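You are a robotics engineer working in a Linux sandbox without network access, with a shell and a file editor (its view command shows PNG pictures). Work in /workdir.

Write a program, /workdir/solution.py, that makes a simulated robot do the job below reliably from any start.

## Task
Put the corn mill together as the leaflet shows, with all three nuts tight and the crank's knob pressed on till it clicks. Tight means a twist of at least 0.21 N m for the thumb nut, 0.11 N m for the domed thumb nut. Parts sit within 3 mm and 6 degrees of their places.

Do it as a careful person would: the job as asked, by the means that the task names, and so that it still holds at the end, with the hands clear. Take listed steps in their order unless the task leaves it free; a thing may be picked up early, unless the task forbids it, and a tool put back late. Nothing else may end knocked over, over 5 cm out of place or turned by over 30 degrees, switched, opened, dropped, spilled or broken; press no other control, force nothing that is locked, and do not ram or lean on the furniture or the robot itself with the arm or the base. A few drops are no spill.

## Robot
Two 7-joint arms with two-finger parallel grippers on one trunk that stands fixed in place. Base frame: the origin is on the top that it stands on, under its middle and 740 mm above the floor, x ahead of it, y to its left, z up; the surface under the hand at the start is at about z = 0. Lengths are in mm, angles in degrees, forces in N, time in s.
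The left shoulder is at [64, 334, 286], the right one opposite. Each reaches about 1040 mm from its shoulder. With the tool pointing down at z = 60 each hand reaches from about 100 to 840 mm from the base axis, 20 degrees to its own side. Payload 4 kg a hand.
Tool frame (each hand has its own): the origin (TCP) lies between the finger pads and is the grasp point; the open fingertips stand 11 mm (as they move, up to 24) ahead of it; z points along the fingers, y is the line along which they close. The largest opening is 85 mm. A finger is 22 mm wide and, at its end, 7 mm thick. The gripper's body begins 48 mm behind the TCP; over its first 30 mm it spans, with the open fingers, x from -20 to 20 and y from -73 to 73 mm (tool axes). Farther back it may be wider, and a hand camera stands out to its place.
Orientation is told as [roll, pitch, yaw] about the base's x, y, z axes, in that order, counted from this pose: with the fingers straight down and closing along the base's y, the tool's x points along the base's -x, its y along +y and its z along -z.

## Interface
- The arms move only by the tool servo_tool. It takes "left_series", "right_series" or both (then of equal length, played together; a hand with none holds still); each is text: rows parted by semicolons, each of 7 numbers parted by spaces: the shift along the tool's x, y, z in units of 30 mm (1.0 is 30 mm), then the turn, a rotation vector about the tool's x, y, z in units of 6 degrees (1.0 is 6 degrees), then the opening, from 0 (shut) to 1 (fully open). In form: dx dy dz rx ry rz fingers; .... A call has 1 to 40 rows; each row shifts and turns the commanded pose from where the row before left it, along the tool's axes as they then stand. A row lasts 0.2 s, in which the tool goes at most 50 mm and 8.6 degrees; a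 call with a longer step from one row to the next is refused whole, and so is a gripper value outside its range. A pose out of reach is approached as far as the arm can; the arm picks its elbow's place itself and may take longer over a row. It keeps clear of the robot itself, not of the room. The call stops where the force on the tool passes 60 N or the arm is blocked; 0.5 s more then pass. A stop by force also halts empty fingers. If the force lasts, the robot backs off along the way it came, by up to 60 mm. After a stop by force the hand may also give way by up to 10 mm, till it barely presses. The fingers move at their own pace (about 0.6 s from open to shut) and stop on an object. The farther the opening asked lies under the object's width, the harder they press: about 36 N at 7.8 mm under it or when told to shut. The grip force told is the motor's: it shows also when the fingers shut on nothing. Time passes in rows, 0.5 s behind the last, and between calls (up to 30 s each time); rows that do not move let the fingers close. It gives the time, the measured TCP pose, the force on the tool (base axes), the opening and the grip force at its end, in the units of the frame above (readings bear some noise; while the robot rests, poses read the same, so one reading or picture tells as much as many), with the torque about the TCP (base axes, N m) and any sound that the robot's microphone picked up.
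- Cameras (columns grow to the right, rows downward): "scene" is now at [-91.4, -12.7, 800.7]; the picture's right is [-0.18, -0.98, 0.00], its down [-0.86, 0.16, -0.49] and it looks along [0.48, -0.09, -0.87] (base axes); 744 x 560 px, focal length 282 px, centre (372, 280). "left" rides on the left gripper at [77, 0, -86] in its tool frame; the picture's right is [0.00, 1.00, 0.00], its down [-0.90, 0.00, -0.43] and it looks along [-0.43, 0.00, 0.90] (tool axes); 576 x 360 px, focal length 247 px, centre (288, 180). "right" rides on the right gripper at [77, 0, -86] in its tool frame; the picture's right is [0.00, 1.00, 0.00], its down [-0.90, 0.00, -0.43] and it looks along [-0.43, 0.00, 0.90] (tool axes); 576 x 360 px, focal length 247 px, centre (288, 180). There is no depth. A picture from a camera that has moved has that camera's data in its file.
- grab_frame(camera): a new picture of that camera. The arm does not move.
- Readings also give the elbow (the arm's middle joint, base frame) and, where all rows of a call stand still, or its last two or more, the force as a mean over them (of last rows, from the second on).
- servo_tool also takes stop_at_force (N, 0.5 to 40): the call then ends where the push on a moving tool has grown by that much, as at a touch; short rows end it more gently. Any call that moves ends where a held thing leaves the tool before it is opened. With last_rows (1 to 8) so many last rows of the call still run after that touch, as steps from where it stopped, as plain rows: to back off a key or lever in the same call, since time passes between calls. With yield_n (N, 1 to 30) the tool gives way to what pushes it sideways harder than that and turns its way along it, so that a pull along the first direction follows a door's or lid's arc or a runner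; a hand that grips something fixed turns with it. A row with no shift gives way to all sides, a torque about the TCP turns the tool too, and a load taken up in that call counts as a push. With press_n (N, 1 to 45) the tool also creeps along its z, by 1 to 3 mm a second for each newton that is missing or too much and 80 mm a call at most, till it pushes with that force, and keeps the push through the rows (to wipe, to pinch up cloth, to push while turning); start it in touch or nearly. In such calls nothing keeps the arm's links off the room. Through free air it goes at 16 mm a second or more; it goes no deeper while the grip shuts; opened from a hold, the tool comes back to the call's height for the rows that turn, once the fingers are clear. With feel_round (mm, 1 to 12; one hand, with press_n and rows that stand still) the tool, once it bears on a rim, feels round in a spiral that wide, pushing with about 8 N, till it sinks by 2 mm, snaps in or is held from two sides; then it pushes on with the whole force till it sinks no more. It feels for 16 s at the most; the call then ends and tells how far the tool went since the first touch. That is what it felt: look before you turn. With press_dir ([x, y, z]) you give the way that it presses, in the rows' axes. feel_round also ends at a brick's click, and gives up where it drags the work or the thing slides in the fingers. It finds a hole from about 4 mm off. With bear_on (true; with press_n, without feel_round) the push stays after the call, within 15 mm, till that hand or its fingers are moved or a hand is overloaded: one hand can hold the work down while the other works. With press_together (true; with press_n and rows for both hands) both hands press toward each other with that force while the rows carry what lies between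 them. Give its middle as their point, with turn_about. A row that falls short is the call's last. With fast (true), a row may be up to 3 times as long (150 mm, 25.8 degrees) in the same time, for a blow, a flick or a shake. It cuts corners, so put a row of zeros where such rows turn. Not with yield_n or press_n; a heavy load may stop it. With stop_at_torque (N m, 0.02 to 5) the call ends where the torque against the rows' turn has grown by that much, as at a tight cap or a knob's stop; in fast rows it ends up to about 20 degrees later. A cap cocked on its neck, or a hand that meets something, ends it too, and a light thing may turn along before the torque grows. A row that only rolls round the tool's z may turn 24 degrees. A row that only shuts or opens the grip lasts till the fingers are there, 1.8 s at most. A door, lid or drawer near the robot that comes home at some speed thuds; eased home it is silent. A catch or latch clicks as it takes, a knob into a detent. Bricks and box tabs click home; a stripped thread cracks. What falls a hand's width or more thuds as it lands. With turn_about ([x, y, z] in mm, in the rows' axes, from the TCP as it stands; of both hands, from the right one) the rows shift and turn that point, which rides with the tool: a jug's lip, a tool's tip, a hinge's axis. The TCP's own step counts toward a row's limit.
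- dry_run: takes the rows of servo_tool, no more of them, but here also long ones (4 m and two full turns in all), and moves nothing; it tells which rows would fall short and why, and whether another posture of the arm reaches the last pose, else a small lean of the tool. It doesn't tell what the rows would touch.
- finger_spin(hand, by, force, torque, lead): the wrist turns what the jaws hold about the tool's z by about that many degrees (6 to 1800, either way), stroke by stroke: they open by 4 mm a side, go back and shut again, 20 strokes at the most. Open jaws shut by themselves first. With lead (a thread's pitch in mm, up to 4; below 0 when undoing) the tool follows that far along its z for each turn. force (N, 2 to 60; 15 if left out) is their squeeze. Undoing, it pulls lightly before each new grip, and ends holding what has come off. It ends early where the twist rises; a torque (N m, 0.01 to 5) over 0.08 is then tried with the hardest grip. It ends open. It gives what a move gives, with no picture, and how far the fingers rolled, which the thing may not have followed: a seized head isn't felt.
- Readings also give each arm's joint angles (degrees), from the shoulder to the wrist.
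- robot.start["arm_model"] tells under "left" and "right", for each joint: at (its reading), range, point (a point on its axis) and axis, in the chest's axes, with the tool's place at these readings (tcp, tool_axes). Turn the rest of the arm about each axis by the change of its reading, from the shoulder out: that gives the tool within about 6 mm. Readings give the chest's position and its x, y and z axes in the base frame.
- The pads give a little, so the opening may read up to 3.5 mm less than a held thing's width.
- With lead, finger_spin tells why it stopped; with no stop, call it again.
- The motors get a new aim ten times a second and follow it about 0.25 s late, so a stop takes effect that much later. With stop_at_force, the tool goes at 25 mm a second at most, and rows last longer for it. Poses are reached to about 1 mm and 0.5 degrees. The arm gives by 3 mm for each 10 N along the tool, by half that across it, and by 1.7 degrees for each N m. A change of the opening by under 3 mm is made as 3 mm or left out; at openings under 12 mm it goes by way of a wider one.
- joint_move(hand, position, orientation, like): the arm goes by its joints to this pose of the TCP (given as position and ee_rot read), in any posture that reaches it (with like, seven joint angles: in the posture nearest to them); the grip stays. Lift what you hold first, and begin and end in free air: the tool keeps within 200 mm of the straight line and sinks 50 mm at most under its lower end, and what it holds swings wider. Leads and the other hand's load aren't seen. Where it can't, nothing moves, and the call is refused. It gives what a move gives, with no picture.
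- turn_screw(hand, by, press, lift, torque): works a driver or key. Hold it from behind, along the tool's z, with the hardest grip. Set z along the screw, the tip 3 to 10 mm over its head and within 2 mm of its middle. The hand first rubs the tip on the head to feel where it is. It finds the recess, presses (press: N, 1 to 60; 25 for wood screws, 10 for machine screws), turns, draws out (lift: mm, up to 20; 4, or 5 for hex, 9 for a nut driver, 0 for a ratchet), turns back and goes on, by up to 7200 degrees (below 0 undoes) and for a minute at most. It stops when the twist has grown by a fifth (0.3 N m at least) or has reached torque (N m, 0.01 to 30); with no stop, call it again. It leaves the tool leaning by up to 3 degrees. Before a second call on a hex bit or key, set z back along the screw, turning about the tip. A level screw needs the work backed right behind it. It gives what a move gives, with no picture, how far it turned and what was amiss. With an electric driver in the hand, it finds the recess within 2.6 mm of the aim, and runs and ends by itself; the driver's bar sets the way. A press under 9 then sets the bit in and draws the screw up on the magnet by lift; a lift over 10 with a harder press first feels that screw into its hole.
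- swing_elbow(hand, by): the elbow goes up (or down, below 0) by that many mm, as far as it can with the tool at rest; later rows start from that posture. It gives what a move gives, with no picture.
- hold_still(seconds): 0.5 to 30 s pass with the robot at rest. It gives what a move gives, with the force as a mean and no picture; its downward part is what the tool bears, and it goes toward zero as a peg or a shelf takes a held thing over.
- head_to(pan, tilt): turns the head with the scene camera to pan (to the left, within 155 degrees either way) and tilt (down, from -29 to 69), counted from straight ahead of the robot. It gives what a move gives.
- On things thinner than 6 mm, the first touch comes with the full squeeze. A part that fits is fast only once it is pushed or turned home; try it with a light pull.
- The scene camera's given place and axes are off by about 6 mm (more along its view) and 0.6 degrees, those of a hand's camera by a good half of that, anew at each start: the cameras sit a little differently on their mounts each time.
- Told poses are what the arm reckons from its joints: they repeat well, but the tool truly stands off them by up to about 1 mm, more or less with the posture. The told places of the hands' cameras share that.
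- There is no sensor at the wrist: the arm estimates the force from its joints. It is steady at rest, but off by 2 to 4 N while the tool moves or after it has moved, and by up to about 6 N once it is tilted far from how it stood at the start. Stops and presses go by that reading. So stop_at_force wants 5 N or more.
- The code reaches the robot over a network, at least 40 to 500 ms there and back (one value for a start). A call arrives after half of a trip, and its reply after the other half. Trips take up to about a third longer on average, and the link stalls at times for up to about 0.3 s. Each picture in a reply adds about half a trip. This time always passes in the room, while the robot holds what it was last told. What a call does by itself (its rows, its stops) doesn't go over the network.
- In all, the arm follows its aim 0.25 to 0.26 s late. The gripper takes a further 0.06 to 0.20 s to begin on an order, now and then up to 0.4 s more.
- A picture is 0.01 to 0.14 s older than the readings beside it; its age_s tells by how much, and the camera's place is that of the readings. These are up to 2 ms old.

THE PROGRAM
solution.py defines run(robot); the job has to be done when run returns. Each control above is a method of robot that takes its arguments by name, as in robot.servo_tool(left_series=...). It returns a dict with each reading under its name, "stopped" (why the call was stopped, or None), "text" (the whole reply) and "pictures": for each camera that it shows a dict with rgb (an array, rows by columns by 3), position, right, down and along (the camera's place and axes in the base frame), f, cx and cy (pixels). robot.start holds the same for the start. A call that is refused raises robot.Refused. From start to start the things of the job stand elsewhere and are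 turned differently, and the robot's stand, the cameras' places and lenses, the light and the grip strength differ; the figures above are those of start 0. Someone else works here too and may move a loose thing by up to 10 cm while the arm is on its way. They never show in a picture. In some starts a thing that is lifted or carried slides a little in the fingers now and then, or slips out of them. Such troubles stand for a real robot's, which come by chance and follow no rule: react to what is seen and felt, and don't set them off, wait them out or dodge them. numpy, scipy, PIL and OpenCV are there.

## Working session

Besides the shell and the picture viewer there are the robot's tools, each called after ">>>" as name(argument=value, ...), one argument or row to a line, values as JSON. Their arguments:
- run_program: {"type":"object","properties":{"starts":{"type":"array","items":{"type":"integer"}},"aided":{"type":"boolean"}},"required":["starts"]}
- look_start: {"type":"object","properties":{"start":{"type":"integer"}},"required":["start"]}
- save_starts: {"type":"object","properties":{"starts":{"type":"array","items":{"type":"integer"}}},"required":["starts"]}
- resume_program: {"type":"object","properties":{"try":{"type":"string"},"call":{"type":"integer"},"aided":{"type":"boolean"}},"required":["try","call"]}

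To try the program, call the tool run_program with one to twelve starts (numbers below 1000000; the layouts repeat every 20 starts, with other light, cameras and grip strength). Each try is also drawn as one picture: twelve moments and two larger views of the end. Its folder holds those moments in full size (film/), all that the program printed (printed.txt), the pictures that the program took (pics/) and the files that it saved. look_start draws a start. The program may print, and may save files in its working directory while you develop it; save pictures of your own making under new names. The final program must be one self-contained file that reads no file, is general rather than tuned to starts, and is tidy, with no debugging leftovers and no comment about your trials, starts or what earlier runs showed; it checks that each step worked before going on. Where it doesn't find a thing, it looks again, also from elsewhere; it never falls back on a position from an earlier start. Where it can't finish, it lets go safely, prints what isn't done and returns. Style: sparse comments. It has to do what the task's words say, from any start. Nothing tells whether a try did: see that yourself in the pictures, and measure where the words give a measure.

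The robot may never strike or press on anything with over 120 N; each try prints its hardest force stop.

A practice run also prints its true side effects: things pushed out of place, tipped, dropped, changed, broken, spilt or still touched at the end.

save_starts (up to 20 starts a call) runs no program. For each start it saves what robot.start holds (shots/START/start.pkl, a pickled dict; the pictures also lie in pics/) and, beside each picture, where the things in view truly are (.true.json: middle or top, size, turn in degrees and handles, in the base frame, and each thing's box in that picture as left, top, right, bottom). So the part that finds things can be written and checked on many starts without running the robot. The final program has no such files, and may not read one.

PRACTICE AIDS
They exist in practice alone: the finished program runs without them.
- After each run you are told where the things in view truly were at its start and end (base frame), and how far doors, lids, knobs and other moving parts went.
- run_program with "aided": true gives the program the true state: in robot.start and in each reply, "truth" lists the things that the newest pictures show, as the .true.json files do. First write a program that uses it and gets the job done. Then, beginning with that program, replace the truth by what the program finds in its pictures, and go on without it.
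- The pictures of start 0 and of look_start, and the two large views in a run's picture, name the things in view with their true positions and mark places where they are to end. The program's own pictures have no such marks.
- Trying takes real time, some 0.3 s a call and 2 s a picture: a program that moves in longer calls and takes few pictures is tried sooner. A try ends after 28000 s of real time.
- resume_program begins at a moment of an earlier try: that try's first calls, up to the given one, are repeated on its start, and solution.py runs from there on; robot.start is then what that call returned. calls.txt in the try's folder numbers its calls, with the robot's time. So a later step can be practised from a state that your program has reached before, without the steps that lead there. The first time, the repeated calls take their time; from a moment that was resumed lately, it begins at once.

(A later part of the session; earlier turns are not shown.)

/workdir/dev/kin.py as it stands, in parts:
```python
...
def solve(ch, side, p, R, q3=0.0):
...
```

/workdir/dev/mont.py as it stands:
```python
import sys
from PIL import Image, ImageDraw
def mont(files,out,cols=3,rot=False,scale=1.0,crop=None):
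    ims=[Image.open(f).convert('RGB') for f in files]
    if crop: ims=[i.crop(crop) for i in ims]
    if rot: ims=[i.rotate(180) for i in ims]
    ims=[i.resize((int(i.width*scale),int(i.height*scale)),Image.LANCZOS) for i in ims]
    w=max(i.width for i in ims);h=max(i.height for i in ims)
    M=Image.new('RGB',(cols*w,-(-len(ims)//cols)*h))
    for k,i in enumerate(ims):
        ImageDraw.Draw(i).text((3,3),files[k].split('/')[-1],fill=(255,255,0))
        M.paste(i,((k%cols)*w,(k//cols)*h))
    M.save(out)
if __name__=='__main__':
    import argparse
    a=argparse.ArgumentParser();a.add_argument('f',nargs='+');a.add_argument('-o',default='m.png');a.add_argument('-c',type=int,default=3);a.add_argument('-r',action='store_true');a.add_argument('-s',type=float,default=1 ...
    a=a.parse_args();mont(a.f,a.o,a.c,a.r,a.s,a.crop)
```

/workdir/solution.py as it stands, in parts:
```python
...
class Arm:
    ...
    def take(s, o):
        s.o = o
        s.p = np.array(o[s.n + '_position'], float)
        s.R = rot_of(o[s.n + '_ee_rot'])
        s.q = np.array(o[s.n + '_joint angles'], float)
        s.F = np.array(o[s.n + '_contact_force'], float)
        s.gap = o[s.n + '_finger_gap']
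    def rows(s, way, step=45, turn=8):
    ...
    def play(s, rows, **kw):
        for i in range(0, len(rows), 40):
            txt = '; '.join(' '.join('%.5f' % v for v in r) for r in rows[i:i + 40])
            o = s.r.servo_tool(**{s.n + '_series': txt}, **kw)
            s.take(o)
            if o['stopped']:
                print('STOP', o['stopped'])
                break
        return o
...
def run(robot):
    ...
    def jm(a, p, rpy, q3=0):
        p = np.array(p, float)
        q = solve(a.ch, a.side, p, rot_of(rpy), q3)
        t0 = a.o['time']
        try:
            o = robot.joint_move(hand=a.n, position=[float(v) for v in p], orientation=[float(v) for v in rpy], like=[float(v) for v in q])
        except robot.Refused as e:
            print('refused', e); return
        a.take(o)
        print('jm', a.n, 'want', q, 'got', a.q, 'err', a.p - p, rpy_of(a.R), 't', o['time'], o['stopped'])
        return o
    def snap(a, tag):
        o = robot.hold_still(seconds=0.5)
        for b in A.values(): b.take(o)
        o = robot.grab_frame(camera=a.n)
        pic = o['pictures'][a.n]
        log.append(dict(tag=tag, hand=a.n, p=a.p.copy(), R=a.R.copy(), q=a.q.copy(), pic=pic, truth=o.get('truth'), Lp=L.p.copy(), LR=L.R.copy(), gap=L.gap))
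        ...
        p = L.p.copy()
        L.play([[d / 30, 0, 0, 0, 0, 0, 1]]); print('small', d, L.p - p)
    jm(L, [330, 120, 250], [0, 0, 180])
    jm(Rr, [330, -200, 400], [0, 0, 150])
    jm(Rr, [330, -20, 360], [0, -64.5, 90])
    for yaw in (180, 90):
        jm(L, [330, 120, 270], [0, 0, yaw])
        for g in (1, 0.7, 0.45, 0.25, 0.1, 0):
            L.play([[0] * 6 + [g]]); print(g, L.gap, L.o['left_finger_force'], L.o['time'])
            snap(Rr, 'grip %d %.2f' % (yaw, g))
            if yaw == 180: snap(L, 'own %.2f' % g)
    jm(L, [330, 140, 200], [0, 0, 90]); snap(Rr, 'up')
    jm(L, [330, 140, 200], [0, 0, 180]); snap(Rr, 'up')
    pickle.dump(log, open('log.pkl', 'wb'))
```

View /workdir/m.png

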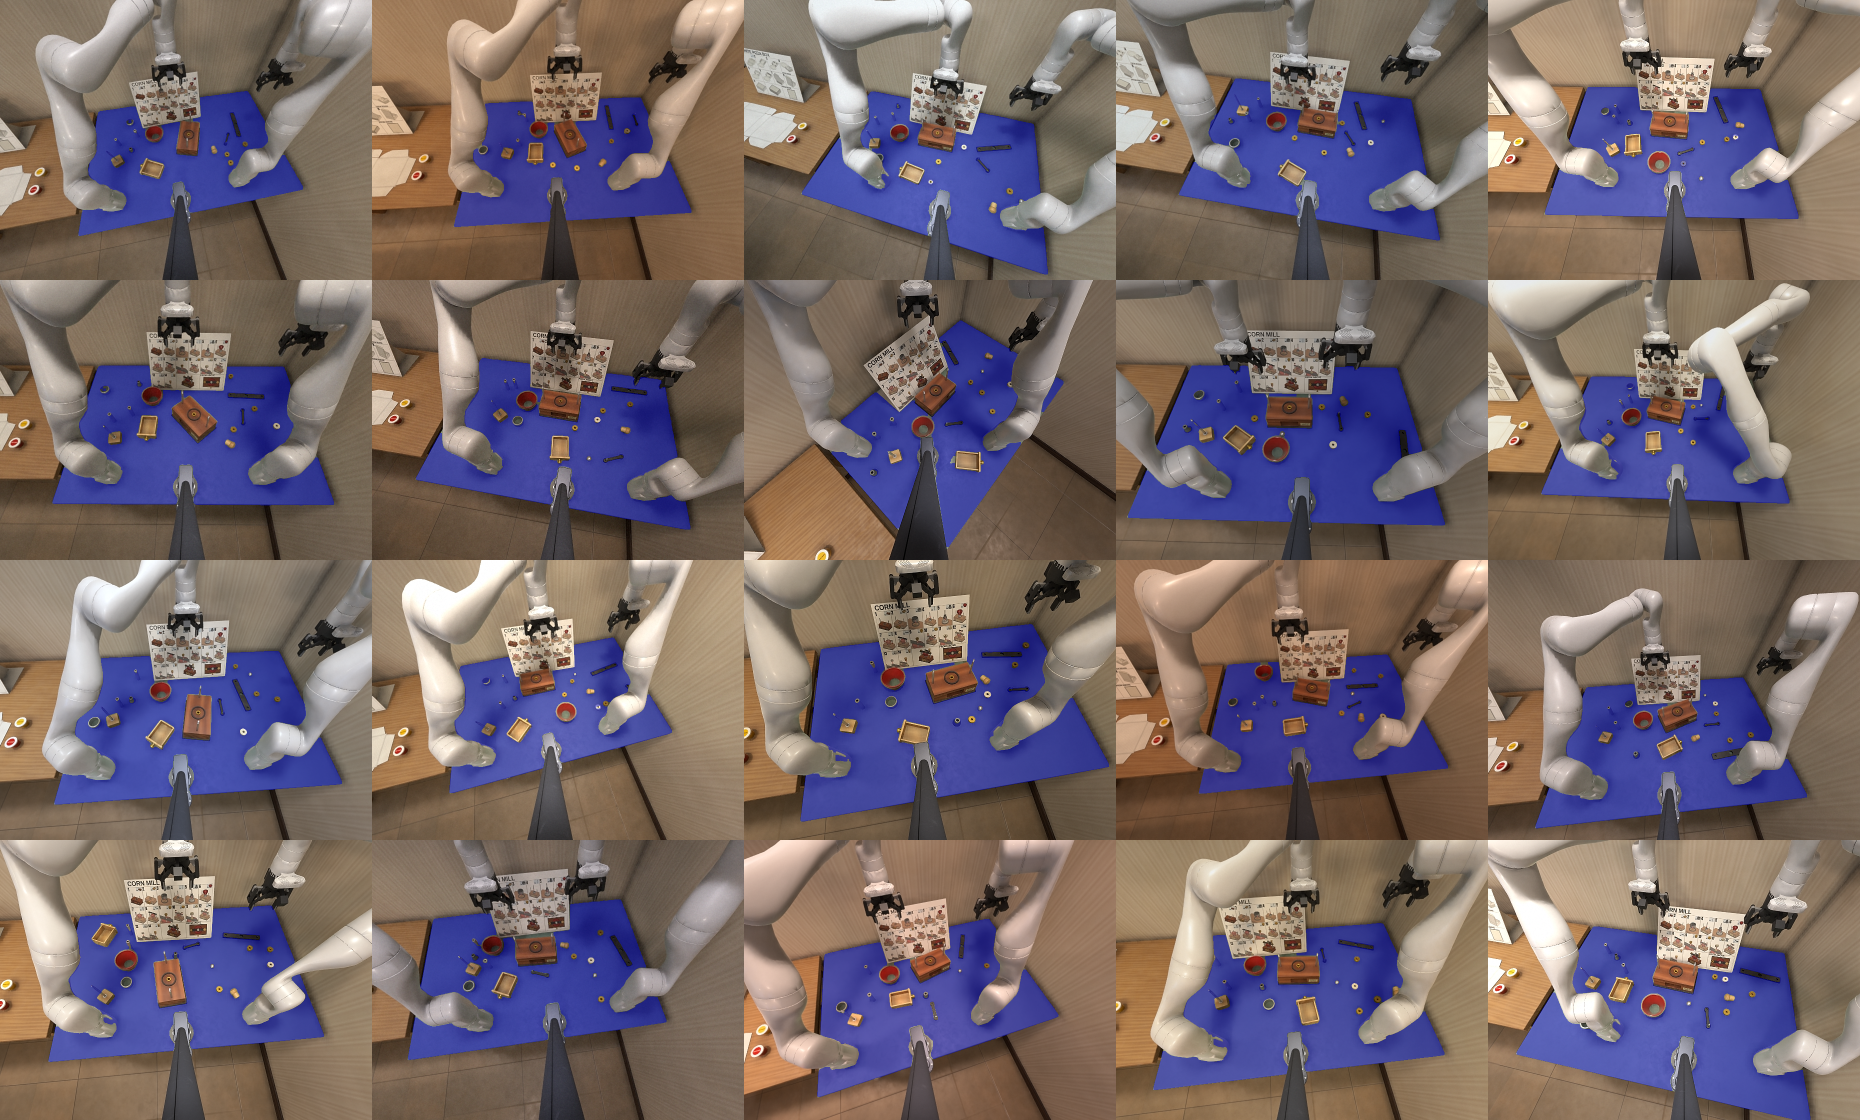

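```bash
cd /workdir; mkdir -p src; cat > src/a_geom.py <<'E'
"""Puts the corn mill together, step by step as its leaflet shows."""
import itertools
import math

import cv2
import numpy as np
from scipy.spatial.transform import Rotation

X, Y, Z = np.eye(3)
FINGERS_DOWN = np.diag([-1.0, 1.0, -1.0])
FULL_GAP = 85.3


class Trouble(Exception):
    """A step did not work out."""


# ---------------------------------------------------------------- geometry

def unit(v):
    return v / np.maximum(np.linalg.norm(v, axis=-1, keepdims=True), 1e-9)


def wrap(angle, period=360.0):
    return (angle + period / 2) % period - period / 2


def shift(x=0.0, y=0.0, z=0.0):
    T = np.eye(4)
    T[:3, 3] = x, y, z
    return T


def turn(axis, degrees):
    T = np.eye(4)
    T[:3, :3] = Rotation.from_rotvec(np.asarray(axis) * degrees, degrees=True).as_matrix()
    return T


def pose(R, p):
    T = np.eye(4)
    T[:3, :3], T[:3, 3] = R, p
    return T


def inverse(T):
    return pose(T[:3, :3].T, -T[:3, :3].T @ T[:3, 3])


def apply(T, points):
    return np.asarray(points) @ T[:3, :3].T + T[:3, 3]


def raised(T, by):
    return shift(z=by) @ T


def heading(v):
    return math.degrees(math.atan2(v[1], v[0]))


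def angle_between(a, b):
    return math.degrees(math.acos(np.clip(unit(a) @ unit(b), -1, 1)))


def rotvec(T):
    return Rotation.from_matrix(T[:3, :3]).as_rotvec(degrees=True)


def tool_pose(p, yaw, tilt=0.0):
    """Fingers down at p; yaw 0 has the camera on the -x side, and a positive tilt lowers the camera."""
    return shift(*p) @ turn(Z, yaw) @ turn(Y, -tilt) @ pose(FINGERS_DOWN, np.zeros(3))


def between(A, B, step, degrees):
    """Poses on the straight way from A to B, without A."""
    d, r = B[:3, 3] - A[:3, 3], rotvec(inverse(A) @ B)
    n = max(1, math.ceil(np.linalg.norm(d) / step), math.ceil(np.linalg.norm(r) / degrees))
    return [shift(*(d * k / n)) @ A @ turn(r, k / n) for k in range(1, n + 1)]
E
cat > src/b_solid.py <<'E'


# ---------------------------------------------------------------- solids

class Box:
    def __init__(self, xs, ys, zs, look=None, T=np.eye(4)):
        spans = np.array([xs, ys, zs], float)
        self.T, self.half = T @ shift(*spans.mean(1)), np.abs(spans[:, 1] - spans[:, 0]) / 2
        self.back, self.look = inverse(self.T), look

    def distance(self, points):
        d = np.abs(apply(self.back, points)) - self.half
        return np.linalg.norm(np.maximum(d, 0), axis=-1) + np.minimum(d.max(-1), 0)


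class Lathe:
    """A body of revolution about z; its section is given counterclockwise as (radius, height)."""
    STEP, PAD = 0.25, 6.0

    def __init__(self, section, look=None, T=np.eye(4)):
        self.section, self.look, self.T, self.back = np.array(section, float), look, T, inverse(T)
        self.low = np.array([0.0, self.section[:, 1].min() - self.PAD])
        self.high = self.section.max(0) + self.PAD
        grid = np.stack(np.meshgrid(*[np.arange(a, b + self.STEP, self.STEP) for a, b in zip(self.low, self.high)],
                                    indexing='ij'), -1)
        nearest, inside = np.full(grid.shape[:2], np.inf), np.zeros(grid.shape[:2], bool)
        for a, b in zip(self.section, np.roll(self.section, -1, 0)):
            if a[0] == b[0] == 0:
                continue
            t = np.clip((grid - a) @ (b - a) / ((b - a) @ (b - a)), 0, 1)
            nearest = np.minimum(nearest, np.linalg.norm(grid - a - t[..., None] * (b - a), axis=-1))
            if a[1] != b[1]:
                crossing = a[0] + (grid[..., 1] - a[1]) * (b[0] - a[0]) / (b[1] - a[1])
                inside ^= ((a[1] > grid[..., 1]) != (b[1] > grid[..., 1])) & (grid[..., 0] < crossing)
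        self.field = np.where(inside, -nearest, nearest)

    def distance(self, points):
        p = apply(self.back, points)
        rz = np.stack([np.hypot(p[..., 0], p[..., 1]), p[..., 2]], -1)
        near = np.clip(rz, self.low, self.high)
        i = np.rint((near - self.low) / self.STEP).astype(int)
        return self.field[i[..., 0], i[..., 1]] + np.linalg.norm(rz - near, axis=-1) * 0.9


def tube(outer, inner, low, high, look=None, T=np.eye(4)):
    return Lathe([(inner, low), (outer, low), (outer, high), (inner, high)], look, T)
E
cat > src/d_kin.py <<'E'


# ---------------------------------------------------------------- the arm's shape

def fingertip(gap):
    """How far the fingertips stand ahead of the TCP at this opening."""
    return math.sqrt(57.5 ** 2 - (gap / 2 - 5.7) ** 2) - 33.0


def beads(a, b, radius, count):
    return [[*p, radius] for p in np.linspace(a, b, count)]


def hand_spheres(gap):
    """The gripper as spheres (x, y, z, radius) in the tool frame."""
    y, tip, share = gap / 2, fingertip(gap), gap / FULL_GAP
    spheres = []
    for s in (-1, 1):
        for x in (-7.5, 0, 7.5):
            spheres += beads((x, s * (y + 3.7), tip - 3.7), (x, s * (y + 3.7), tip - 34), 3.9, 6)
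            spheres += beads((x, s * (y + 10), tip - 10), (x, s * (y + 10), tip - 34), 4.5, 4)
        for x in (-9, 9):
            spheres += beads((x, s * (y + 20), tip - 47), (x, s * (55 + 9 * share), -63 - 22 * share), 10, 6)
            spheres += beads((x, s * (y + 9), tip - 43), (x, s * 13, -76), 10, 5)
        spheres += [[0, s * 28, -78, 22], [77, s * 8, -95, 20]]
        spheres += beads((60, s * 10, -165), (60, s * 32, -165), 24, 2)
    spheres += [[0, 0, -68, 21], [50, 0, -112, 10]] + beads((0, 0, -118), (0, 0, -178), 43, 3)
    return np.array(spheres)


class Chain:
    """Kinematics of one arm, from the model that the robot tells."""
    LINKS = ((1, 2, 2, 62), (2, 3, 3, 58), (3, 3, 1, 68), (3, 4, 4, 52), (4, 5, 2, 50), (5, 6, 3, 48))

    def __init__(self, model, chest):
        self.zero, self.limits = np.array(model['at']), np.array(model['range'])
        self.points, self.axes = np.array(model['point']) + chest, unit(np.array(model['axis']))
        self.cross = [np.cross(a, -np.eye(3)) for a in self.axes]
        self.tool = pose(Rotation.from_matrix(np.array(model['tool_axes']).T).as_matrix(),
                         np.array(model['tcp']) + chest)
        T, points, axes = self.forward(np.zeros(7))
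        self.shoulder = np.array([*points[0, :2], points[1, 2]])
        self.upper, self.fore, self.hand = np.diff([points[1, 2], points[3, 2], points[5, 2], T[2, 3]])
        self.signs = np.sign(axes.sum(1))

    def forward(self, q):
        """Tool pose, joint points and joint axes, for one posture or a stack of them."""
        a = np.radians(np.asarray(q) - self.zero)[..., None, None]
        R, t = np.eye(3), np.zeros(3)
        points, axes = np.empty((2, *a.shape[:-2], 3))
        for i, K in enumerate(self.cross):
            points[..., i, :], axes[..., i, :] = R @ self.points[i] + t, R @ self.axes[i]
            R = R @ (np.eye(3) + np.sin(a[..., i, :, :]) * K + (1 - np.cos(a[..., i, :, :])) * (K @ K))
            t = points[..., i, :] - R @ self.points[i]
        T = np.zeros((*a.shape[:-3], 4, 4))
        T[..., :3, :3], T[..., :3, 3], T[..., 3, 3] = R @ self.tool[:3, :3], R @ self.tool[:3, 3] + t, 1
        return T, points, axes

    def refine(self, T, q):
        """The posture near q that reaches T with the third joint unchanged."""
        q, free = np.array(q, float), [0, 1, 3, 4, 5, 6]
        for _ in range(20):
            now, points, axes = self.forward(q)
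            error = np.r_[T[:3, 3] - now[:3, 3], 300 * np.radians(rotvec(T @ inverse(now)))]
            if np.linalg.norm(error) < 0.3:
                return q
            J = np.vstack([np.cross(axes, now[:3, 3] - points).T, 300 * axes.T])[:, free]
            step = np.degrees(np.linalg.solve(J.T @ J + 25 * np.eye(6), J.T @ error))
            q[free] += step * min(1, 25 / np.abs(step).max())
        return None

    def posture(self, T):
        """The elbow-up posture for a tool pose, or None."""
        reach = T[:3, 3] - self.hand * T[:3, 2] - self.shoulder
        d, u, f = np.linalg.norm(reach), self.upper, self.fore
        if not 240 < d < u + f - 2:
            return None
        bend = math.degrees(math.acos((d * d - u * u - f * f) / (2 * u * f)))
        lean = angle_between(reach, Z) - math.degrees(math.acos((u * u + d * d - f * f) / (2 * u * d)))
        q = np.array([heading(reach), lean, 0, bend, 0, 0, 0]) * self.signs
        W = self.forward(q)[0][:3, :3].T @ T[:3, :3]
        q[4:] = np.array([heading(-W[:, 2]), angle_between(W[:, 2], Z), -heading(W[2])]) * self.signs[4:]
        q = self.refine(T, q)
        return q if q is not None and self.slack(q) > 0 else None

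    def slack(self, q):
        """Degrees left to the nearest joint limit, less a reserve."""
        return np.minimum(q - self.limits[:, 0], self.limits[:, 1] - q).min() - 2.0

    def spheres(self, qs, hand):
        """Centres (postures, spheres, 3) and radii of the links, then of the given tool-frame spheres."""
        T, points, _ = self.forward(np.atleast_2d(qs))
        centres, radii = [], []
        for a, b, count, radius in self.LINKS:
            for t in np.arange(count) / count:
                centres.append(points[:, a] * (1 - t) + points[:, b] * t)
                radii.append(radius)
        in_hand = np.einsum('nij,sj->nsi', T[:, :3, :3], hand[:, :3]) + T[:, None, :3, 3]
        return np.concatenate([np.stack(centres, 1), in_hand], 1), np.r_[radii, hand[:, 3]]
E
cat src/a_geom.py src/b_solid.py src/d_kin.py > /tmp/t.py; python3 - <<'E'
exec(open('/tmp/t.py').read())
import pickle,time
np.set_printoptions(precision=2,suppress=True,linewidth=150)
d=pickle.load(open('shots/0/start.pkl','rb'))
C={n:Chain(d['arm_model'][n],np.array(d['chest position'])) for n in('left','right')}
t=time.time()
for yaw in (0,90,180,-90):
  for tilt in (0,30,-30):
    print(yaw,tilt,C['left'].posture(tool_pose([350,150,300],yaw,tilt)),C['right'].posture(tool_pose([350,-150,300],yaw,tilt)))
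print(time.time()-t)
print(apply(tool_pose([0,0,0],0,30),[77,0,-86]), C['left'].hand, fingertip(0),fingertip(85.3),fingertip(30),len(hand_spheres(30)))
E
```

```text
0 0 [ 31.61   5.69   0.   101.94   0.    72.38 148.4 ] [ 31.6    5.7   -0.   101.93  -0.    72.38 148.39]
0 30 [ 52.77  -8.05   0.   123.38  31.36  49.92 109.85] [ 52.77  -8.04  -0.   123.36  31.35  49.93 109.85]
0 -30 [ 21.88  25.48   0.    82.65 -10.9   99.87 158.94] [ 21.87  25.49  -0.    82.66 -10.9   99.86 158.94]
90 0 [ 31.62   5.69   0.   101.94   0.    72.38  58.39] [  31.6     5.71   -0.    101.93   -0.     72.38 -121.6 ]
90 30 [48.94 20.73  0.   90.03 19.2  92.62 37.95] [  4.71   1.24  -0.   114.98 -33.29  65.21 -80.04]
90 -30 [  4.72   1.22   0.   114.98 -33.29  65.21  99.95] [  48.92   20.75   -0.     90.01   19.2    92.62 -142.05]
180 0 [ 31.62   5.69   0.   101.94   0.    72.38 -31.61] [ 31.6    5.71  -0.   101.92  -0.    72.38 -31.6 ]
180 30 [ 21.89  25.48   0.    82.65 -10.9   99.87 -21.07] [ 21.87  25.5   -0.    82.65 -10.9   99.86 -21.06]
180 -30 [ 52.78  -8.05   0.   123.38  31.36  49.92 -70.17] [ 52.76  -8.03  -0.   123.35  31.34  49.93 -70.14]
-90 0 [  31.62    5.7     0.    101.93    0.     72.38 -121.61] [ 31.61   5.71  -0.   101.93  -0.    72.38  58.39]
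-90 30 [  4.73   1.23   0.   114.97 -33.29  65.22 -80.05] [48.93 20.75 -0.   90.01 19.2  92.62 37.95]
-90 -30 [  48.94   20.74    0.     90.02   19.2    92.62 -142.05] [  4.72   1.24  -0.   114.97 -33.29  65.21  99.95]
0.017570018768310547
[-109.68    0.     35.98] 309.50009592026356 24.216780755299403 11.056185717785425 23.74292907490765 117
```

```bash
cd /workdir; cat > src/e_motion.py <<'E'


# ---------------------------------------------------------------- room and motion

class Room:
    """The table with its two walls, and everything that stands on it."""
    HALF = np.array([400.0, 600.0])

    def __init__(self, table):
        self.table, self.things, self.arms = table, [], []

    def wall_distance(self, points):
        p = apply(inverse(self.table), points)
        return np.minimum(self.HALF[0] - p[..., 0], self.HALF[1] + p[..., 1])

    def edge_distance(self, points):
        return (self.HALF - np.abs(apply(inverse(self.table), points)[..., :2])).min(-1)

    def fixed_distance(self, points):
        """Distance to the mast and to the arms' pedestals."""
        d = MAST.distance(points)
        for arm in self.arms:
            d = np.minimum(d, PEDESTAL.distance(points - arm.chain.shoulder * [1, 1, 0]))
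        return d

    def clearance(self, arm, qs, hand, ignore=(), other=True):
        """Free space round the hand at each posture. The links and the robot itself get extra room."""
        centres, radii = arm.chain.spheres(qs, hand)
        links = len(radii) - len(hand)
        radii[:links] += 5
        d = np.minimum(self.wall_distance(centres) - 10, self.fixed_distance(centres) - 12)
        d[:, :3] = np.inf
        d[:, 3:links] = np.minimum(d[:, 3:links], centres[:, 3:links, 2])
        for thing in self.things:
            if thing not in ignore:
                near = np.linalg.norm(centres - thing.centre, axis=-1) < thing.model.radius + radii + 60
                if near.any():
                    d[near] = np.minimum(d[near], thing.distance(centres[near]))
        free = (d - radii).min(1)
        pairs = [(centres[:, links:], radii[links:], centres[:, :5], radii[:5] - 8)]
        if other:
            twin = self.arms[arm is self.arms[0]]
            pairs.append((centres, radii + 10, *twin.chain.spheres(twin.q, COARSE_HAND)))
        for a, ra, b, rb in pairs:
            free = np.minimum(free, (np.linalg.norm(a[:, :, None] - b[:, None], axis=-1) - ra[:, None] - rb).min((1, 2)))
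        return np.minimum(free, 60.0)


class Arm:
    PARK = np.array([0.0, -22.0, 0.0, 100.0, 0.0, 102.0, 0.0])

    def __init__(self, robot, name, room):
        self.robot, self.name, self.room = robot, name, room
        self.chain = Chain(robot.start['arm_model'][name], np.array(robot.start['chest position']))
        self.mount, self.load, self.opening = np.eye(4), None, 1.0
        self.read(robot.start)
        self.aim = self.T
        room.arms.append(self)

    def read(self, reply):
        def get(key):
            return np.array(reply[f'{self.name}_{key}'], float)
        self.reply = reply
        R = Rotation.from_euler('xyz', get('ee_rot'), degrees=True).as_matrix() @ FINGERS_DOWN
        self.T, self.q, self.gap = pose(R, get('position')), get('joint angles'), float(get('finger_gap'))
        self.force, self.torque = get('contact_force'), get('wrist_torque')
        self.squeeze = float(get('finger_force'))

    def call(self, tool, **arguments):
        reply = getattr(self.robot, tool)(**arguments)
        for arm in self.room.arms:
            arm.read(reply)
        return reply

    def rest(self, seconds=0.5):
        return self.call('hold_still', seconds=seconds)

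    def spheres(self):
        hand = hand_spheres(self.gap)
        if self.load is None:
            return hand
        return np.vstack([hand, self.load.model.spheres_at(self.load.in_hand)])

    def rows(self, poses):
        rows, last = [], self.aim
        for T in poses:
            step = inverse(last) @ T
            rows.append(' '.join(f'{v:.5f}' for v in [*step[:3, 3] / 30, *rotvec(step) / 6, self.opening]))
            last = T
        return '; '.join(rows)

    def play(self, poses, **options):
        """Runs the tool through the poses; tells why it stopped, or None."""
        for i in range(0, len(poses), 40):
            chunk = poses[i:i + 40]
            reply = self.call('servo_tool', **{f'{self.name}_series': self.rows(chunk)}, **options)
            self.aim = chunk[-1]
            if reply['stopped'] or 'press_n' in options:
                self.aim = self.T
            if reply['stopped']:
                return reply['stopped']
        return None

    def line(self, *goals, step=40.0, degrees=8.0, **options):
        poses = [self.aim]
        for goal in goals:
            poses += between(poses[-1], goal, step, degrees)
        return self.play(poses[1:], **options)

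    def fingers(self, gap):
        self.opening = float(np.clip(gap / FULL_GAP, 0, 1))
        return self.play([self.aim])

    def joint_way_is_free(self, a, b, hand, margin, floor):
        n = 2 + int(np.abs(b - a).max() / 3)
        qs = np.linspace(a, b, n)
        centres, radii = self.chain.spheres(qs[[0, -1]], hand)
        floor = min(floor, (centres[..., 2] - radii).min() - 3)
        centres, radii = self.chain.spheres(qs, hand)
        if (centres[..., 2] - radii).min() < floor:
            return False
        free = self.room.clearance(self, qs, hand)
        ramp = np.abs(qs - a).max(1) * 0.7, np.abs(qs - b).max(1) * 0.7
        return bool(np.all(free >= np.minimum(margin, np.minimum(free[0] + ramp[0], free[-1] + ramp[1]) - 1)))

    def joint_way(self, goal, margin=20.0, floor=100.0):
        """Postures that lead to the goal without touching anything, or None."""
        hand = self.spheres()
        if self.joint_way_is_free(self.q, goal, hand, margin, floor):
            return [goal]
        vias = []
        for share, (lean, bend) in itertools.product((0.0, 0.5, 1.0), ((5, 85), (-5, 95), (15, 60), (-22, 100), (-10, 70))):
            for q7 in {self.q[6], goal[6]}:
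                q1 = self.q[0] + share * (goal[0] - self.q[0])
                vias.append(np.array([q1, lean, 0, bend, 0, 180 - lean - bend, q7]))
        vias = [v for v in vias if self.room.clearance(self, v, hand)[0] > margin]
        outs = [v for v in vias if self.joint_way_is_free(self.q, v, hand, margin, floor)]
        ins = [v for v in vias if self.joint_way_is_free(v, goal, hand, margin, floor)]
        ways = [[a, goal] if a is b else [a, b, goal] for a in outs for b in ins]
        ways.sort(key=lambda way: np.abs(np.diff([self.q, *way], axis=0)).max(1).sum() + 30 * len(way))
        return next((w for w in ways if len(w) == 2 or self.joint_way_is_free(w[0], w[1], hand, margin, floor)), None)

    def joint_step(self, q, T=None, depth=0):
        T = self.chain.forward(q)[0] if T is None else T
        angles = Rotation.from_matrix(T[:3, :3] @ FINGERS_DOWN).as_euler('xyz', degrees=True)
        try:
            reply = self.call('joint_move', hand=self.name, position=T[:3, 3].tolist(), orientation=angles.tolist(),
                              like=q.tolist())
        except self.robot.Refused as refusal:
            print('refused', depth, refusal)
            if depth == 2:
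                raise Trouble(f'the {self.name} arm finds no way: {refusal}')
            self.joint_step((self.q + q) / 2, None, depth + 1)
            return self.joint_step(q, T, depth + 1)
        self.aim = self.T if reply['stopped'] else T
        return reply['stopped']

    def travel(self, q, T=None):
        way = self.joint_way(q)
        if way is None:
            raise Trouble(f'the {self.name} arm has no free way')
        for via in way:
            stopped = self.joint_step(via, T if via is q else None)
            if stopped:
                return stopped
        return None

    def park(self):
        goal = np.r_[self.PARK[:6], np.clip(self.q[6], -120, 120)]
        if np.abs(goal - self.q)[:6].max() > 12:
            self.travel(goal)
E
cat > src/c_models.py <<'E'

MAST = Box((-130, 60), (-45, 45), (0, 950))
PEDESTAL = tube(50, 0, 0, 290)
COARSE_HAND = np.array([[0, 0, -10, 60], [0, 0, -70, 80], [20, 0, -140, 80]], float)
E
cat > src/f_view.py <<'E'


# ---------------------------------------------------------------- pictures

class View:
    def __init__(self, picture, tool=None, mount=np.eye(4)):
        self.rgb = picture['rgb'].astype(np.float32)
        self.f, self.centre = picture['f'], np.array([picture['cx'], picture['cy']]) - 0.5
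        axes = np.array([picture['right'], picture['down'], picture['along']]).T
        self.told = pose(Rotation.from_matrix(axes).as_matrix(), picture['position'])
        self.T = self.told @ mount
        self.size = np.array(self.rgb.shape[1::-1])

    def project(self, points):
        p = (points - self.T[:3, 3]) @ self.T[:3, :3]
        return self.centre + self.f * p[..., :2] / np.maximum(p[..., 2:], 1.0)

    def on_level(self, pixels, z=0.0):
        rays = np.concatenate([(pixels - self.centre) / self.f, np.ones_like(pixels[..., :1])], -1) @ self.T[:3, :3].T
        return self.T[:3, 3] + rays * ((z - self.T[2, 3]) / np.minimum(rays[..., 2], -1e-3))[..., None]

    def pixels(self):
        return np.stack(np.meshgrid(np.arange(self.size[0]), np.arange(self.size[1])), -1).astype(float)


def find_table(view):
    """The table's frame: x towards the back wall, -y towards the side wall."""
    log = np.log(cv2.GaussianBlur(view.rgb, (0, 0), 1.5) + 4)
    over_red, over_both = log[..., 1] - log[..., 0], log[..., 1] - (log[..., 0] + log[..., 2]) / 2
    ground = view.on_level(view.pixels())
    ahead = (np.abs(ground[..., 0] - 250) < 200) & (np.abs(ground[..., 1]) < 300)
    green = (over_both > 0.6 * np.median(over_both[ahead])) & (over_red > np.median(over_red[ahead]) - 0.12)
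    green &= np.linalg.norm(ground[..., :2], axis=-1) < 1300
    green = cv2.morphologyEx(green.astype(np.uint8), cv2.MORPH_OPEN, np.ones((5, 5)))
    _, labels, stats, _ = cv2.connectedComponentsWithStats(green)
    green = (green > 0) & (stats[labels, cv2.CC_STAT_AREA] > 300)
    middle, sides, angle = cv2.minAreaRect(ground[green][:, :2].astype(np.float32))
    if np.abs(np.sort(sides) / 2 - Room.HALF).max() > 40:
        return None
    return shift(*middle) @ turn(Z, wrap(angle + 90 * (sides[0] > sides[1]), 180))
E
cat > dev/run_survey.py <<'E'

import pickle
np.set_printoptions(precision=1,suppress=True,linewidth=150)
def run(robot):
    room = Room(find_table(View(robot.start['pictures']['scene'])))
    arms = [Arm(robot, n, room) for n in ('left', 'right')]
    log = []
    def snap(cam, a=None):
        o = robot.grab_frame(camera=cam)
        log.append(dict(hand=cam, T=a and a.T, q=[b.q for b in arms], gap=a and a.gap, pic=o['pictures'][cam], truth=o.get('truth')))
    for a in arms:
        if a.T[2,3] < 330: a.line(raised(a.T, 330 - a.T[2,3]))
    for a in arms:
        t = a.reply['time']; a.park(); print(a.name, a.q, a.reply['time'] - t)
    snap('scene')
    for a, s in zip(arms, (1, -1)):
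        for az, r, off in ((-75, 330, -90), (-40, 430, -90), (-5, 450, -90), (10, 330, 180), (35, 330, 90)):
            az = az * s
            p = a.chain.shoulder * [1, 1, 0] + [r * math.cos(math.radians(az)), r * math.sin(math.radians(az)), 380]
            T = tool_pose(p, az + off * s)
            q = a.chain.posture(T)
            if q is None or room.clearance(a, q, a.spheres())[0] < 25: print('skip', a.name, az); continue
            t = a.reply['time']
            try:
                st = a.travel(q, T)
            except Trouble as e:
                print(e); continue
            print(a.name, az, st, a.q - q, a.reply['time'] - t)
            snap(a.name, a)
        a.park()
    pickle.dump(dict(log=log, table=room.table, start={k:v for k,v in robot.start.items()}), open('log.pkl', 'wb'))
E
cat src/[a-f]*.py dev/run_survey.py > solution.py; python3 -c "import solution"
```

```text
(no output)
```

>>> run_program(
  starts=[9,7,2,15],
  aided=true,
)

```text
start 9: the program crashed; ended at 4 s after 2 calls; force stops 0; side effects: none; picture: runs/006_start9/film.png
truly, at the start (base frame, mm): corn mill case middle [419.0, 74.0, 88.0], turned -103.0 degrees; meal drawer middle [206.0, 137.0, 22.0], turned -83.0 degrees; ring burr middle [626.0, 344.0, 13.0], turned 146.0 degrees; spindle middle [221.0, 396.0, 84.0], turned -124.0 degrees; cone burr middle [339.0, 424.0, 16.0], turned 18.0 degrees; hopper middle [360.0, 279.0, 29.0], turned -77.0 degrees; bridge middle [549.0, -285.0, 6.0], turned -18.0 degrees; brass bush middle [217.0, -84.0, 12.0], turned -147.0 degrees; setting ring middle [407.0, -376.0, 8.0], turned 83.0 degrees; crank middle [384.0, -145.0, 16.0], turned 93.0 degrees; sleeve middle [458.0, 362.0, 38.0], turned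 -115.0 degrees; sleeve middle [501.0, 315.0, 38.0], turned -122.0 degrees; thumb nut middle [291.0, -16.0, 8.0], turned -22.0 degrees; thumb nut middle [468.0, -94.0, 8.0], turned 38.0 degrees; domed thumb nut middle [485.0, -149.0, 10.0], turned 129.0 degrees; leaflet middle [631.0, 59.0, 133.0], turned -91.0 degrees
truly, at the end (base frame, mm): corn mill case middle [419.0, 74.0, 88.0], turned -103.0 degrees; meal drawer middle [206.0, 137.0, 22.0], turned -83.0 degrees; ring burr middle [626.0, 344.0, 13.0], turned 146.0 degrees; spindle middle [221.0, 396.0, 84.0], turned -124.0 degrees; cone burr middle [339.0, 424.0, 16.0], turned 18.0 degrees; hopper middle [360.0, 279.0, 29.0], turned -77.0 degrees; bridge middle [549.0, -285.0, 6.0], turned -18.0 degrees; brass bush middle [217.0, -84.0, 12.0], turned -147.0 degrees; setting ring middle [407.0, -376.0, 8.0], turned 83.0 degrees; crank middle [384.0, -145.0, 16.0], turned 93.0 degrees; sleeve middle [458.0, 362.0, 38.0], turned -115.0 degrees; sleeve middle [501.0, 315.0, 38.0], turned -122.0 degrees; thumb nut middle [291.0, -16.0, 8.0], turned -22.0 degrees; thumb nut middle [468.0, -94.0, 8.0], turned 38.0 degrees; domed thumb nut middle [485.0, -149.0, 10.0], turned 129.0 degrees; spindle holder middle [221.0, 396.0, 14.0], turned -124.0 degrees
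left [  2.1 -22.2   0.9 100.    0.4 102.  118.5] 3.0999999999999996
Traceback (most recent call last):
  File "solution.py", line 453, in run
    t = a.reply['time']; a.park(); print(a.name, a.q, a.reply['time'] - t)
                         ~~~~~~^^
  File "solution.py", line 399, in park
    self.travel(goal)
    ~~~~~~~~~~~^^^^^^
  File "solution.py", line 389, in travel
    raise Trouble(f'the {self.name} arm has no free way')
<run_path>.Trouble: the right arm has no free way

start 7: the program ran to its end; ended at 52 s after 19 calls; force stops 0; side effects: none; picture: runs/006_start7/film.png
truly, at the start (base frame, mm): corn mill case middle [336.0, -59.0, 88.0], turned -44.0 degrees; meal drawer middle [-33.0, -201.0, 22.0], turned -9.0 degrees; spindle middle [8.0, 160.0, 84.0], turned -73.0 degrees; cone burr middle [-62.0, 263.0, 16.0], turned -156.0 degrees; hopper middle [144.0, 17.0, 29.0], turned -40.0 degrees; bridge middle [662.0, -175.0, 6.0], turned 19.0 degrees; brass bush middle [417.0, -272.0, 12.0], turned -115.0 degrees; setting ring middle [395.0, -507.0, 8.0], turned -22.0 degrees; crank middle [168.0, -148.0, 16.0], turned 95.0 degrees; sleeve middle [185.0, 170.0, 38.0], turned -36.0 degrees; sleeve middle [113.0, 252.0, 38.0], turned -10.0 degrees; thumb nut middle [226.0, -367.0, 8.0], turned -131.0 degrees; thumb nut middle [348.0, -330.0, 8.0], turned 173.0 degrees; domed thumb nut middle [500.0, -360.0, 10.0], turned -81.0 degrees; crank knob middle [609.0, -415.0, 15.0], turned -113.0 degrees; leaflet middle [469.0, 66.0, 133.0], turned -45.0 degrees
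truly, at the end (base frame, mm): corn mill case middle [336.0, -59.0, 88.0], turned -44.0 degrees; meal drawer middle [-33.0, -201.0, 22.0], turned -9.0 degrees; ring burr middle [-142.0, 36.0, 13.0], turned 66.0 degrees; spindle middle [8.0, 160.0, 84.0], turned -73.0 degrees; cone burr middle [-62.0, 263.0, 16.0], turned -156.0 degrees; hopper middle [144.0, 17.0, 29.0], turned -40.0 degrees; bridge middle [662.0, -175.0, 6.0], turned 19.0 degrees; brass bush middle [417.0, -272.0, 12.0], turned -115.0 degrees; setting ring middle [395.0, -507.0, 8.0], turned -22.0 degrees; crank middle [168.0, -148.0, 16.0], turned 95.0 degrees; sleeve middle [185.0, 170.0, 38.0], turned -36.0 degrees; sleeve middle [113.0, 252.0, 38.0], turned -10.0 degrees; thumb nut middle [226.0, -367.0, 8.0], turned -131.0 degrees; thumb nut middle [348.0, -330.0, 8.0], turned 173.0 degrees; domed thumb nut middle [500.0, -360.0, 10.0], turned -81.0 degrees; crank knob middle [609.0, -415.0, 15.0], turned -113.0 degrees
left [  2.5 -22.    1.4 100.1   0.4 102.  118.9] 4.6
right [  -2.5  -21.9   -1.3   99.8   -0.4  102.1 -118.8] 5.2
skip left -75
left -40 None [-0.2  0.1 -0.3 -0.1  0.1  0.1  0. ] 14.100000000000001
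skip left -5
skip left 10
skip left 35
skip right 75
right 40 None [-0.2  0.1 -0.2 -0.2 -0.1  0.2 -0.2] 3.099999999999998
right 5 None [-0.2  0.2 -0.1 -0.2 -0.1  0.1  0.3] 3.1000000000000014
right -10 None [-3.   0.  -3.1  0.   0.1 -0.1 -0.1] 6.100000000000001
right -35 None [ 7.2 -0.2  7.6  0.2 -0.3  0.1  0.1] 6.100000000000001

start 2: the program ran to its end; ended at 56 s after 19 calls; force stops 0; side effects: none; picture: runs/006_start2/film.png
truly, at the start (base frame, mm): corn mill case middle [390.0, 111.0, 88.0], turned -88.0 degrees; meal drawer middle [139.0, 195.0, 22.0], turned 173.0 degrees; ring burr middle [170.0, 399.0, 13.0], turned -47.0 degrees; spindle middle [258.0, 468.0, 84.0], turned -75.0 degrees; cone burr middle [584.0, 448.0, 16.0], turned 105.0 degrees; hopper middle [351.0, 338.0, 29.0], turned -67.0 degrees; bridge middle [421.0, -235.0, 6.0], turned -70.0 degrees; brass bush middle [119.0, 78.0, 12.0], turned 124.0 degrees; setting ring middle [376.0, -60.0, 8.0], turned -16.0 degrees; crank middle [295.0, -181.0, 16.0], turned 49.0 degrees; sleeve middle [465.0, 427.0, 38.0], turned -76.0 degrees; sleeve middle [407.0, 519.0, 38.0], turned -90.0 degrees; thumb nut middle [183.0, -326.0, 8.0], turned -9.0 degrees; thumb nut middle [244.0, 66.0, 8.0], turned -9.0 degrees; domed thumb nut middle [151.0, -384.0, 10.0], turned -11.0 degrees; crank knob middle [80.0, -247.0, 15.0], turned -95.0 degrees
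truly, at the end (base frame, mm): corn mill case middle [390.0, 111.0, 88.0], turned -88.0 degrees; meal drawer middle [139.0, 195.0, 22.0], turned 173.0 degrees; ring burr middle [170.0, 399.0, 13.0], turned -47.0 degrees; spindle middle [258.0, 468.0, 84.0], turned -75.0 degrees; cone burr middle [584.0, 448.0, 16.0], turned 105.0 degrees; hopper middle [351.0, 338.0, 29.0], turned -67.0 degrees; bridge middle [421.0, -235.0, 6.0], turned -70.0 degrees; brass bush middle [119.0, 78.0, 12.0], turned 124.0 degrees; setting ring middle [376.0, -60.0, 8.0], turned -16.0 degrees; crank middle [295.0, -181.0, 16.0], turned 49.0 degrees; sleeve middle [465.0, 427.0, 38.0], turned -76.0 degrees; sleeve middle [407.0, 519.0, 38.0], turned -90.0 degrees; thumb nut middle [183.0, -326.0, 8.0], turned -9.0 degrees; thumb nut middle [244.0, 66.0, 8.0], turned -9.0 degrees; domed thumb nut middle [151.0, -384.0, 10.0], turned -11.0 degrees; crank knob middle [80.0, -247.0, 15.0], turned -95.0 degrees
left [  1.  -22.2   0.5 100.2   0.1 101.9 119.6] 2.9000000000000004
right [  2.1 -22.2   1.  100.1   0.3 102.  118.9] 3.299999999999999
skip left -75
left -40 None [ 0.9  0.1  1.3 -0.2 -0.2  0.1  0.2] 11.900000000000002
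left -5 None [-0.4 -0.  -0.4 -0.1 -0.   0.1 -0.1] 3.0
left 10 None [-0.4 -0.1 -0.6  0.2  0.1 -0.3 -0. ] 6.0
left 35 None [ 9.7 -0.2 10.2  0.2 -0.4  0.   0.3] 5.899999999999999
skip right 75
right 40 None [ 1.   0.1  1.6 -0.1 -0.6  0.1  0.8] 11.5
right 5 None [ 0.3  0.1  0.3 -0.1  0.   0.1 -0.1] 3.0
skip right -10
skip right -35

start 15: the program ran to its end; ended at 67 s after 23 calls; force stops 0; side effects: none; picture: runs/006_start15/film.png
truly, at the start (base frame, mm): corn mill case middle [237.0, 41.0, 88.0], turned -175.0 degrees; meal drawer middle [570.0, 386.0, 22.0], turned 64.0 degrees; ring burr middle [263.0, 252.0, 13.0], turned 7.0 degrees; spindle middle [198.0, 346.0, 84.0], turned -125.0 degrees; cone burr middle [407.0, 3.0, 16.0], turned -5.0 degrees; hopper middle [374.0, 250.0, 29.0], turned -178.0 degrees; bridge middle [504.0, -377.0, 6.0], turned 80.0 degrees; brass bush middle [413.0, -401.0, 12.0], turned -45.0 degrees; setting ring middle [308.0, -489.0, 8.0], turned -145.0 degrees; crank middle [464.0, -88.0, 16.0], turned 104.0 degrees; sleeve middle [574.0, 248.0, 38.0], turned -59.0 degrees; sleeve middle [466.0, 240.0, 38.0], turned -128.0 degrees; thumb nut middle [401.0, -514.0, 8.0], turned -72.0 degrees; thumb nut middle [193.0, -199.0, 8.0], turned -8.0 degrees; domed thumb nut middle [326.0, -185.0, 10.0], turned 79.0 degrees; crank knob middle [166.0, -269.0, 15.0], turned -153.0 degrees
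truly, at the end (base frame, mm): corn mill case middle [237.0, 41.0, 88.0], turned -175.0 degrees; meal drawer middle [570.0, 386.0, 22.0], turned 64.0 degrees; ring burr middle [263.0, 252.0, 13.0], turned 7.0 degrees; spindle middle [198.0, 346.0, 84.0], turned -125.0 degrees; cone burr middle [407.0, 3.0, 16.0], turned -5.0 degrees; hopper middle [374.0, 250.0, 29.0], turned -178.0 degrees; bridge middle [504.0, -377.0, 6.0], turned 80.0 degrees; brass bush middle [413.0, -401.0, 12.0], turned -45.0 degrees; setting ring middle [308.0, -489.0, 8.0], turned -145.0 degrees; crank middle [464.0, -88.0, 16.0], turned 104.0 degrees; sleeve middle [574.0, 248.0, 38.0], turned -59.0 degrees; sleeve middle [466.0, 240.0, 38.0], turned -128.0 degrees; thumb nut middle [401.0, -514.0, 8.0], turned -72.0 degrees; thumb nut middle [193.0, -199.0, 8.0], turned -8.0 degrees; domed thumb nut middle [326.0, -185.0, 10.0], turned 79.0 degrees; crank knob middle [166.0, -269.0, 15.0], turned -153.0 degrees
left [  2.1 -22.3   1.1 100.2   0.3 101.8 119. ] 3.1999999999999997
right [  2.4 -22.3   1.1 100.1   0.6 101.9 118.6] 7.700000000000001
skip left -75
left -40 None [ 0.8 -0.   1.4  0.  -0.7  0.   0.7] 11.599999999999998
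left -5 None [-0.2  0.2 -0.5 -0.3  0.2  0.3 -0.1] 2.6000000000000014
left 10 None [-3.2  0.1 -3.4 -0.   0.2 -0.1 -0.1] 5.699999999999999
left 35 None [ 6.8 -0.2  7.4  0.4 -0.5 -0.2  0.6] 5.5000000000000036
skip right 75
right 40 None [ 0.7  0.1  1.1 -0.1 -0.3  0.2  0.6] 11.300000000000004
right 5 None [-0.2  0.  -0.2 -0.  -0.1  0.   0.2] 2.5
right -10 None [-3.   0.2 -3.  -0.2 -0.   0.   0.1] 5.600000000000001
right -35 None [ 7.2 -0.1  7.4  0.  -0.   0.1  0.3] 5.5
```

```bash
cd /workdir; python3 dev/mont.py -c 3 -s 1.0 runs/006_start7/pics/00[1-9]*.png runs/006_start7/pics/01*.png runs/006_start2/pics/00[1-9]*.png runs/006_start2/pics/01[0-3]*.png; ls runs/006_start7/pics/*.png
```

```text
runs/006_start7/pics/000_left.png
runs/006_start7/pics/000_right.png
runs/006_start7/pics/000_scene.png
runs/006_start7/pics/007_scene.png
runs/006_start7/pics/011_left.png
runs/006_start7/pics/016_right.png
runs/006_start7/pics/019_right.png
runs/006_start7/pics/022_right.png
runs/006_start7/pics/025_right.png
```

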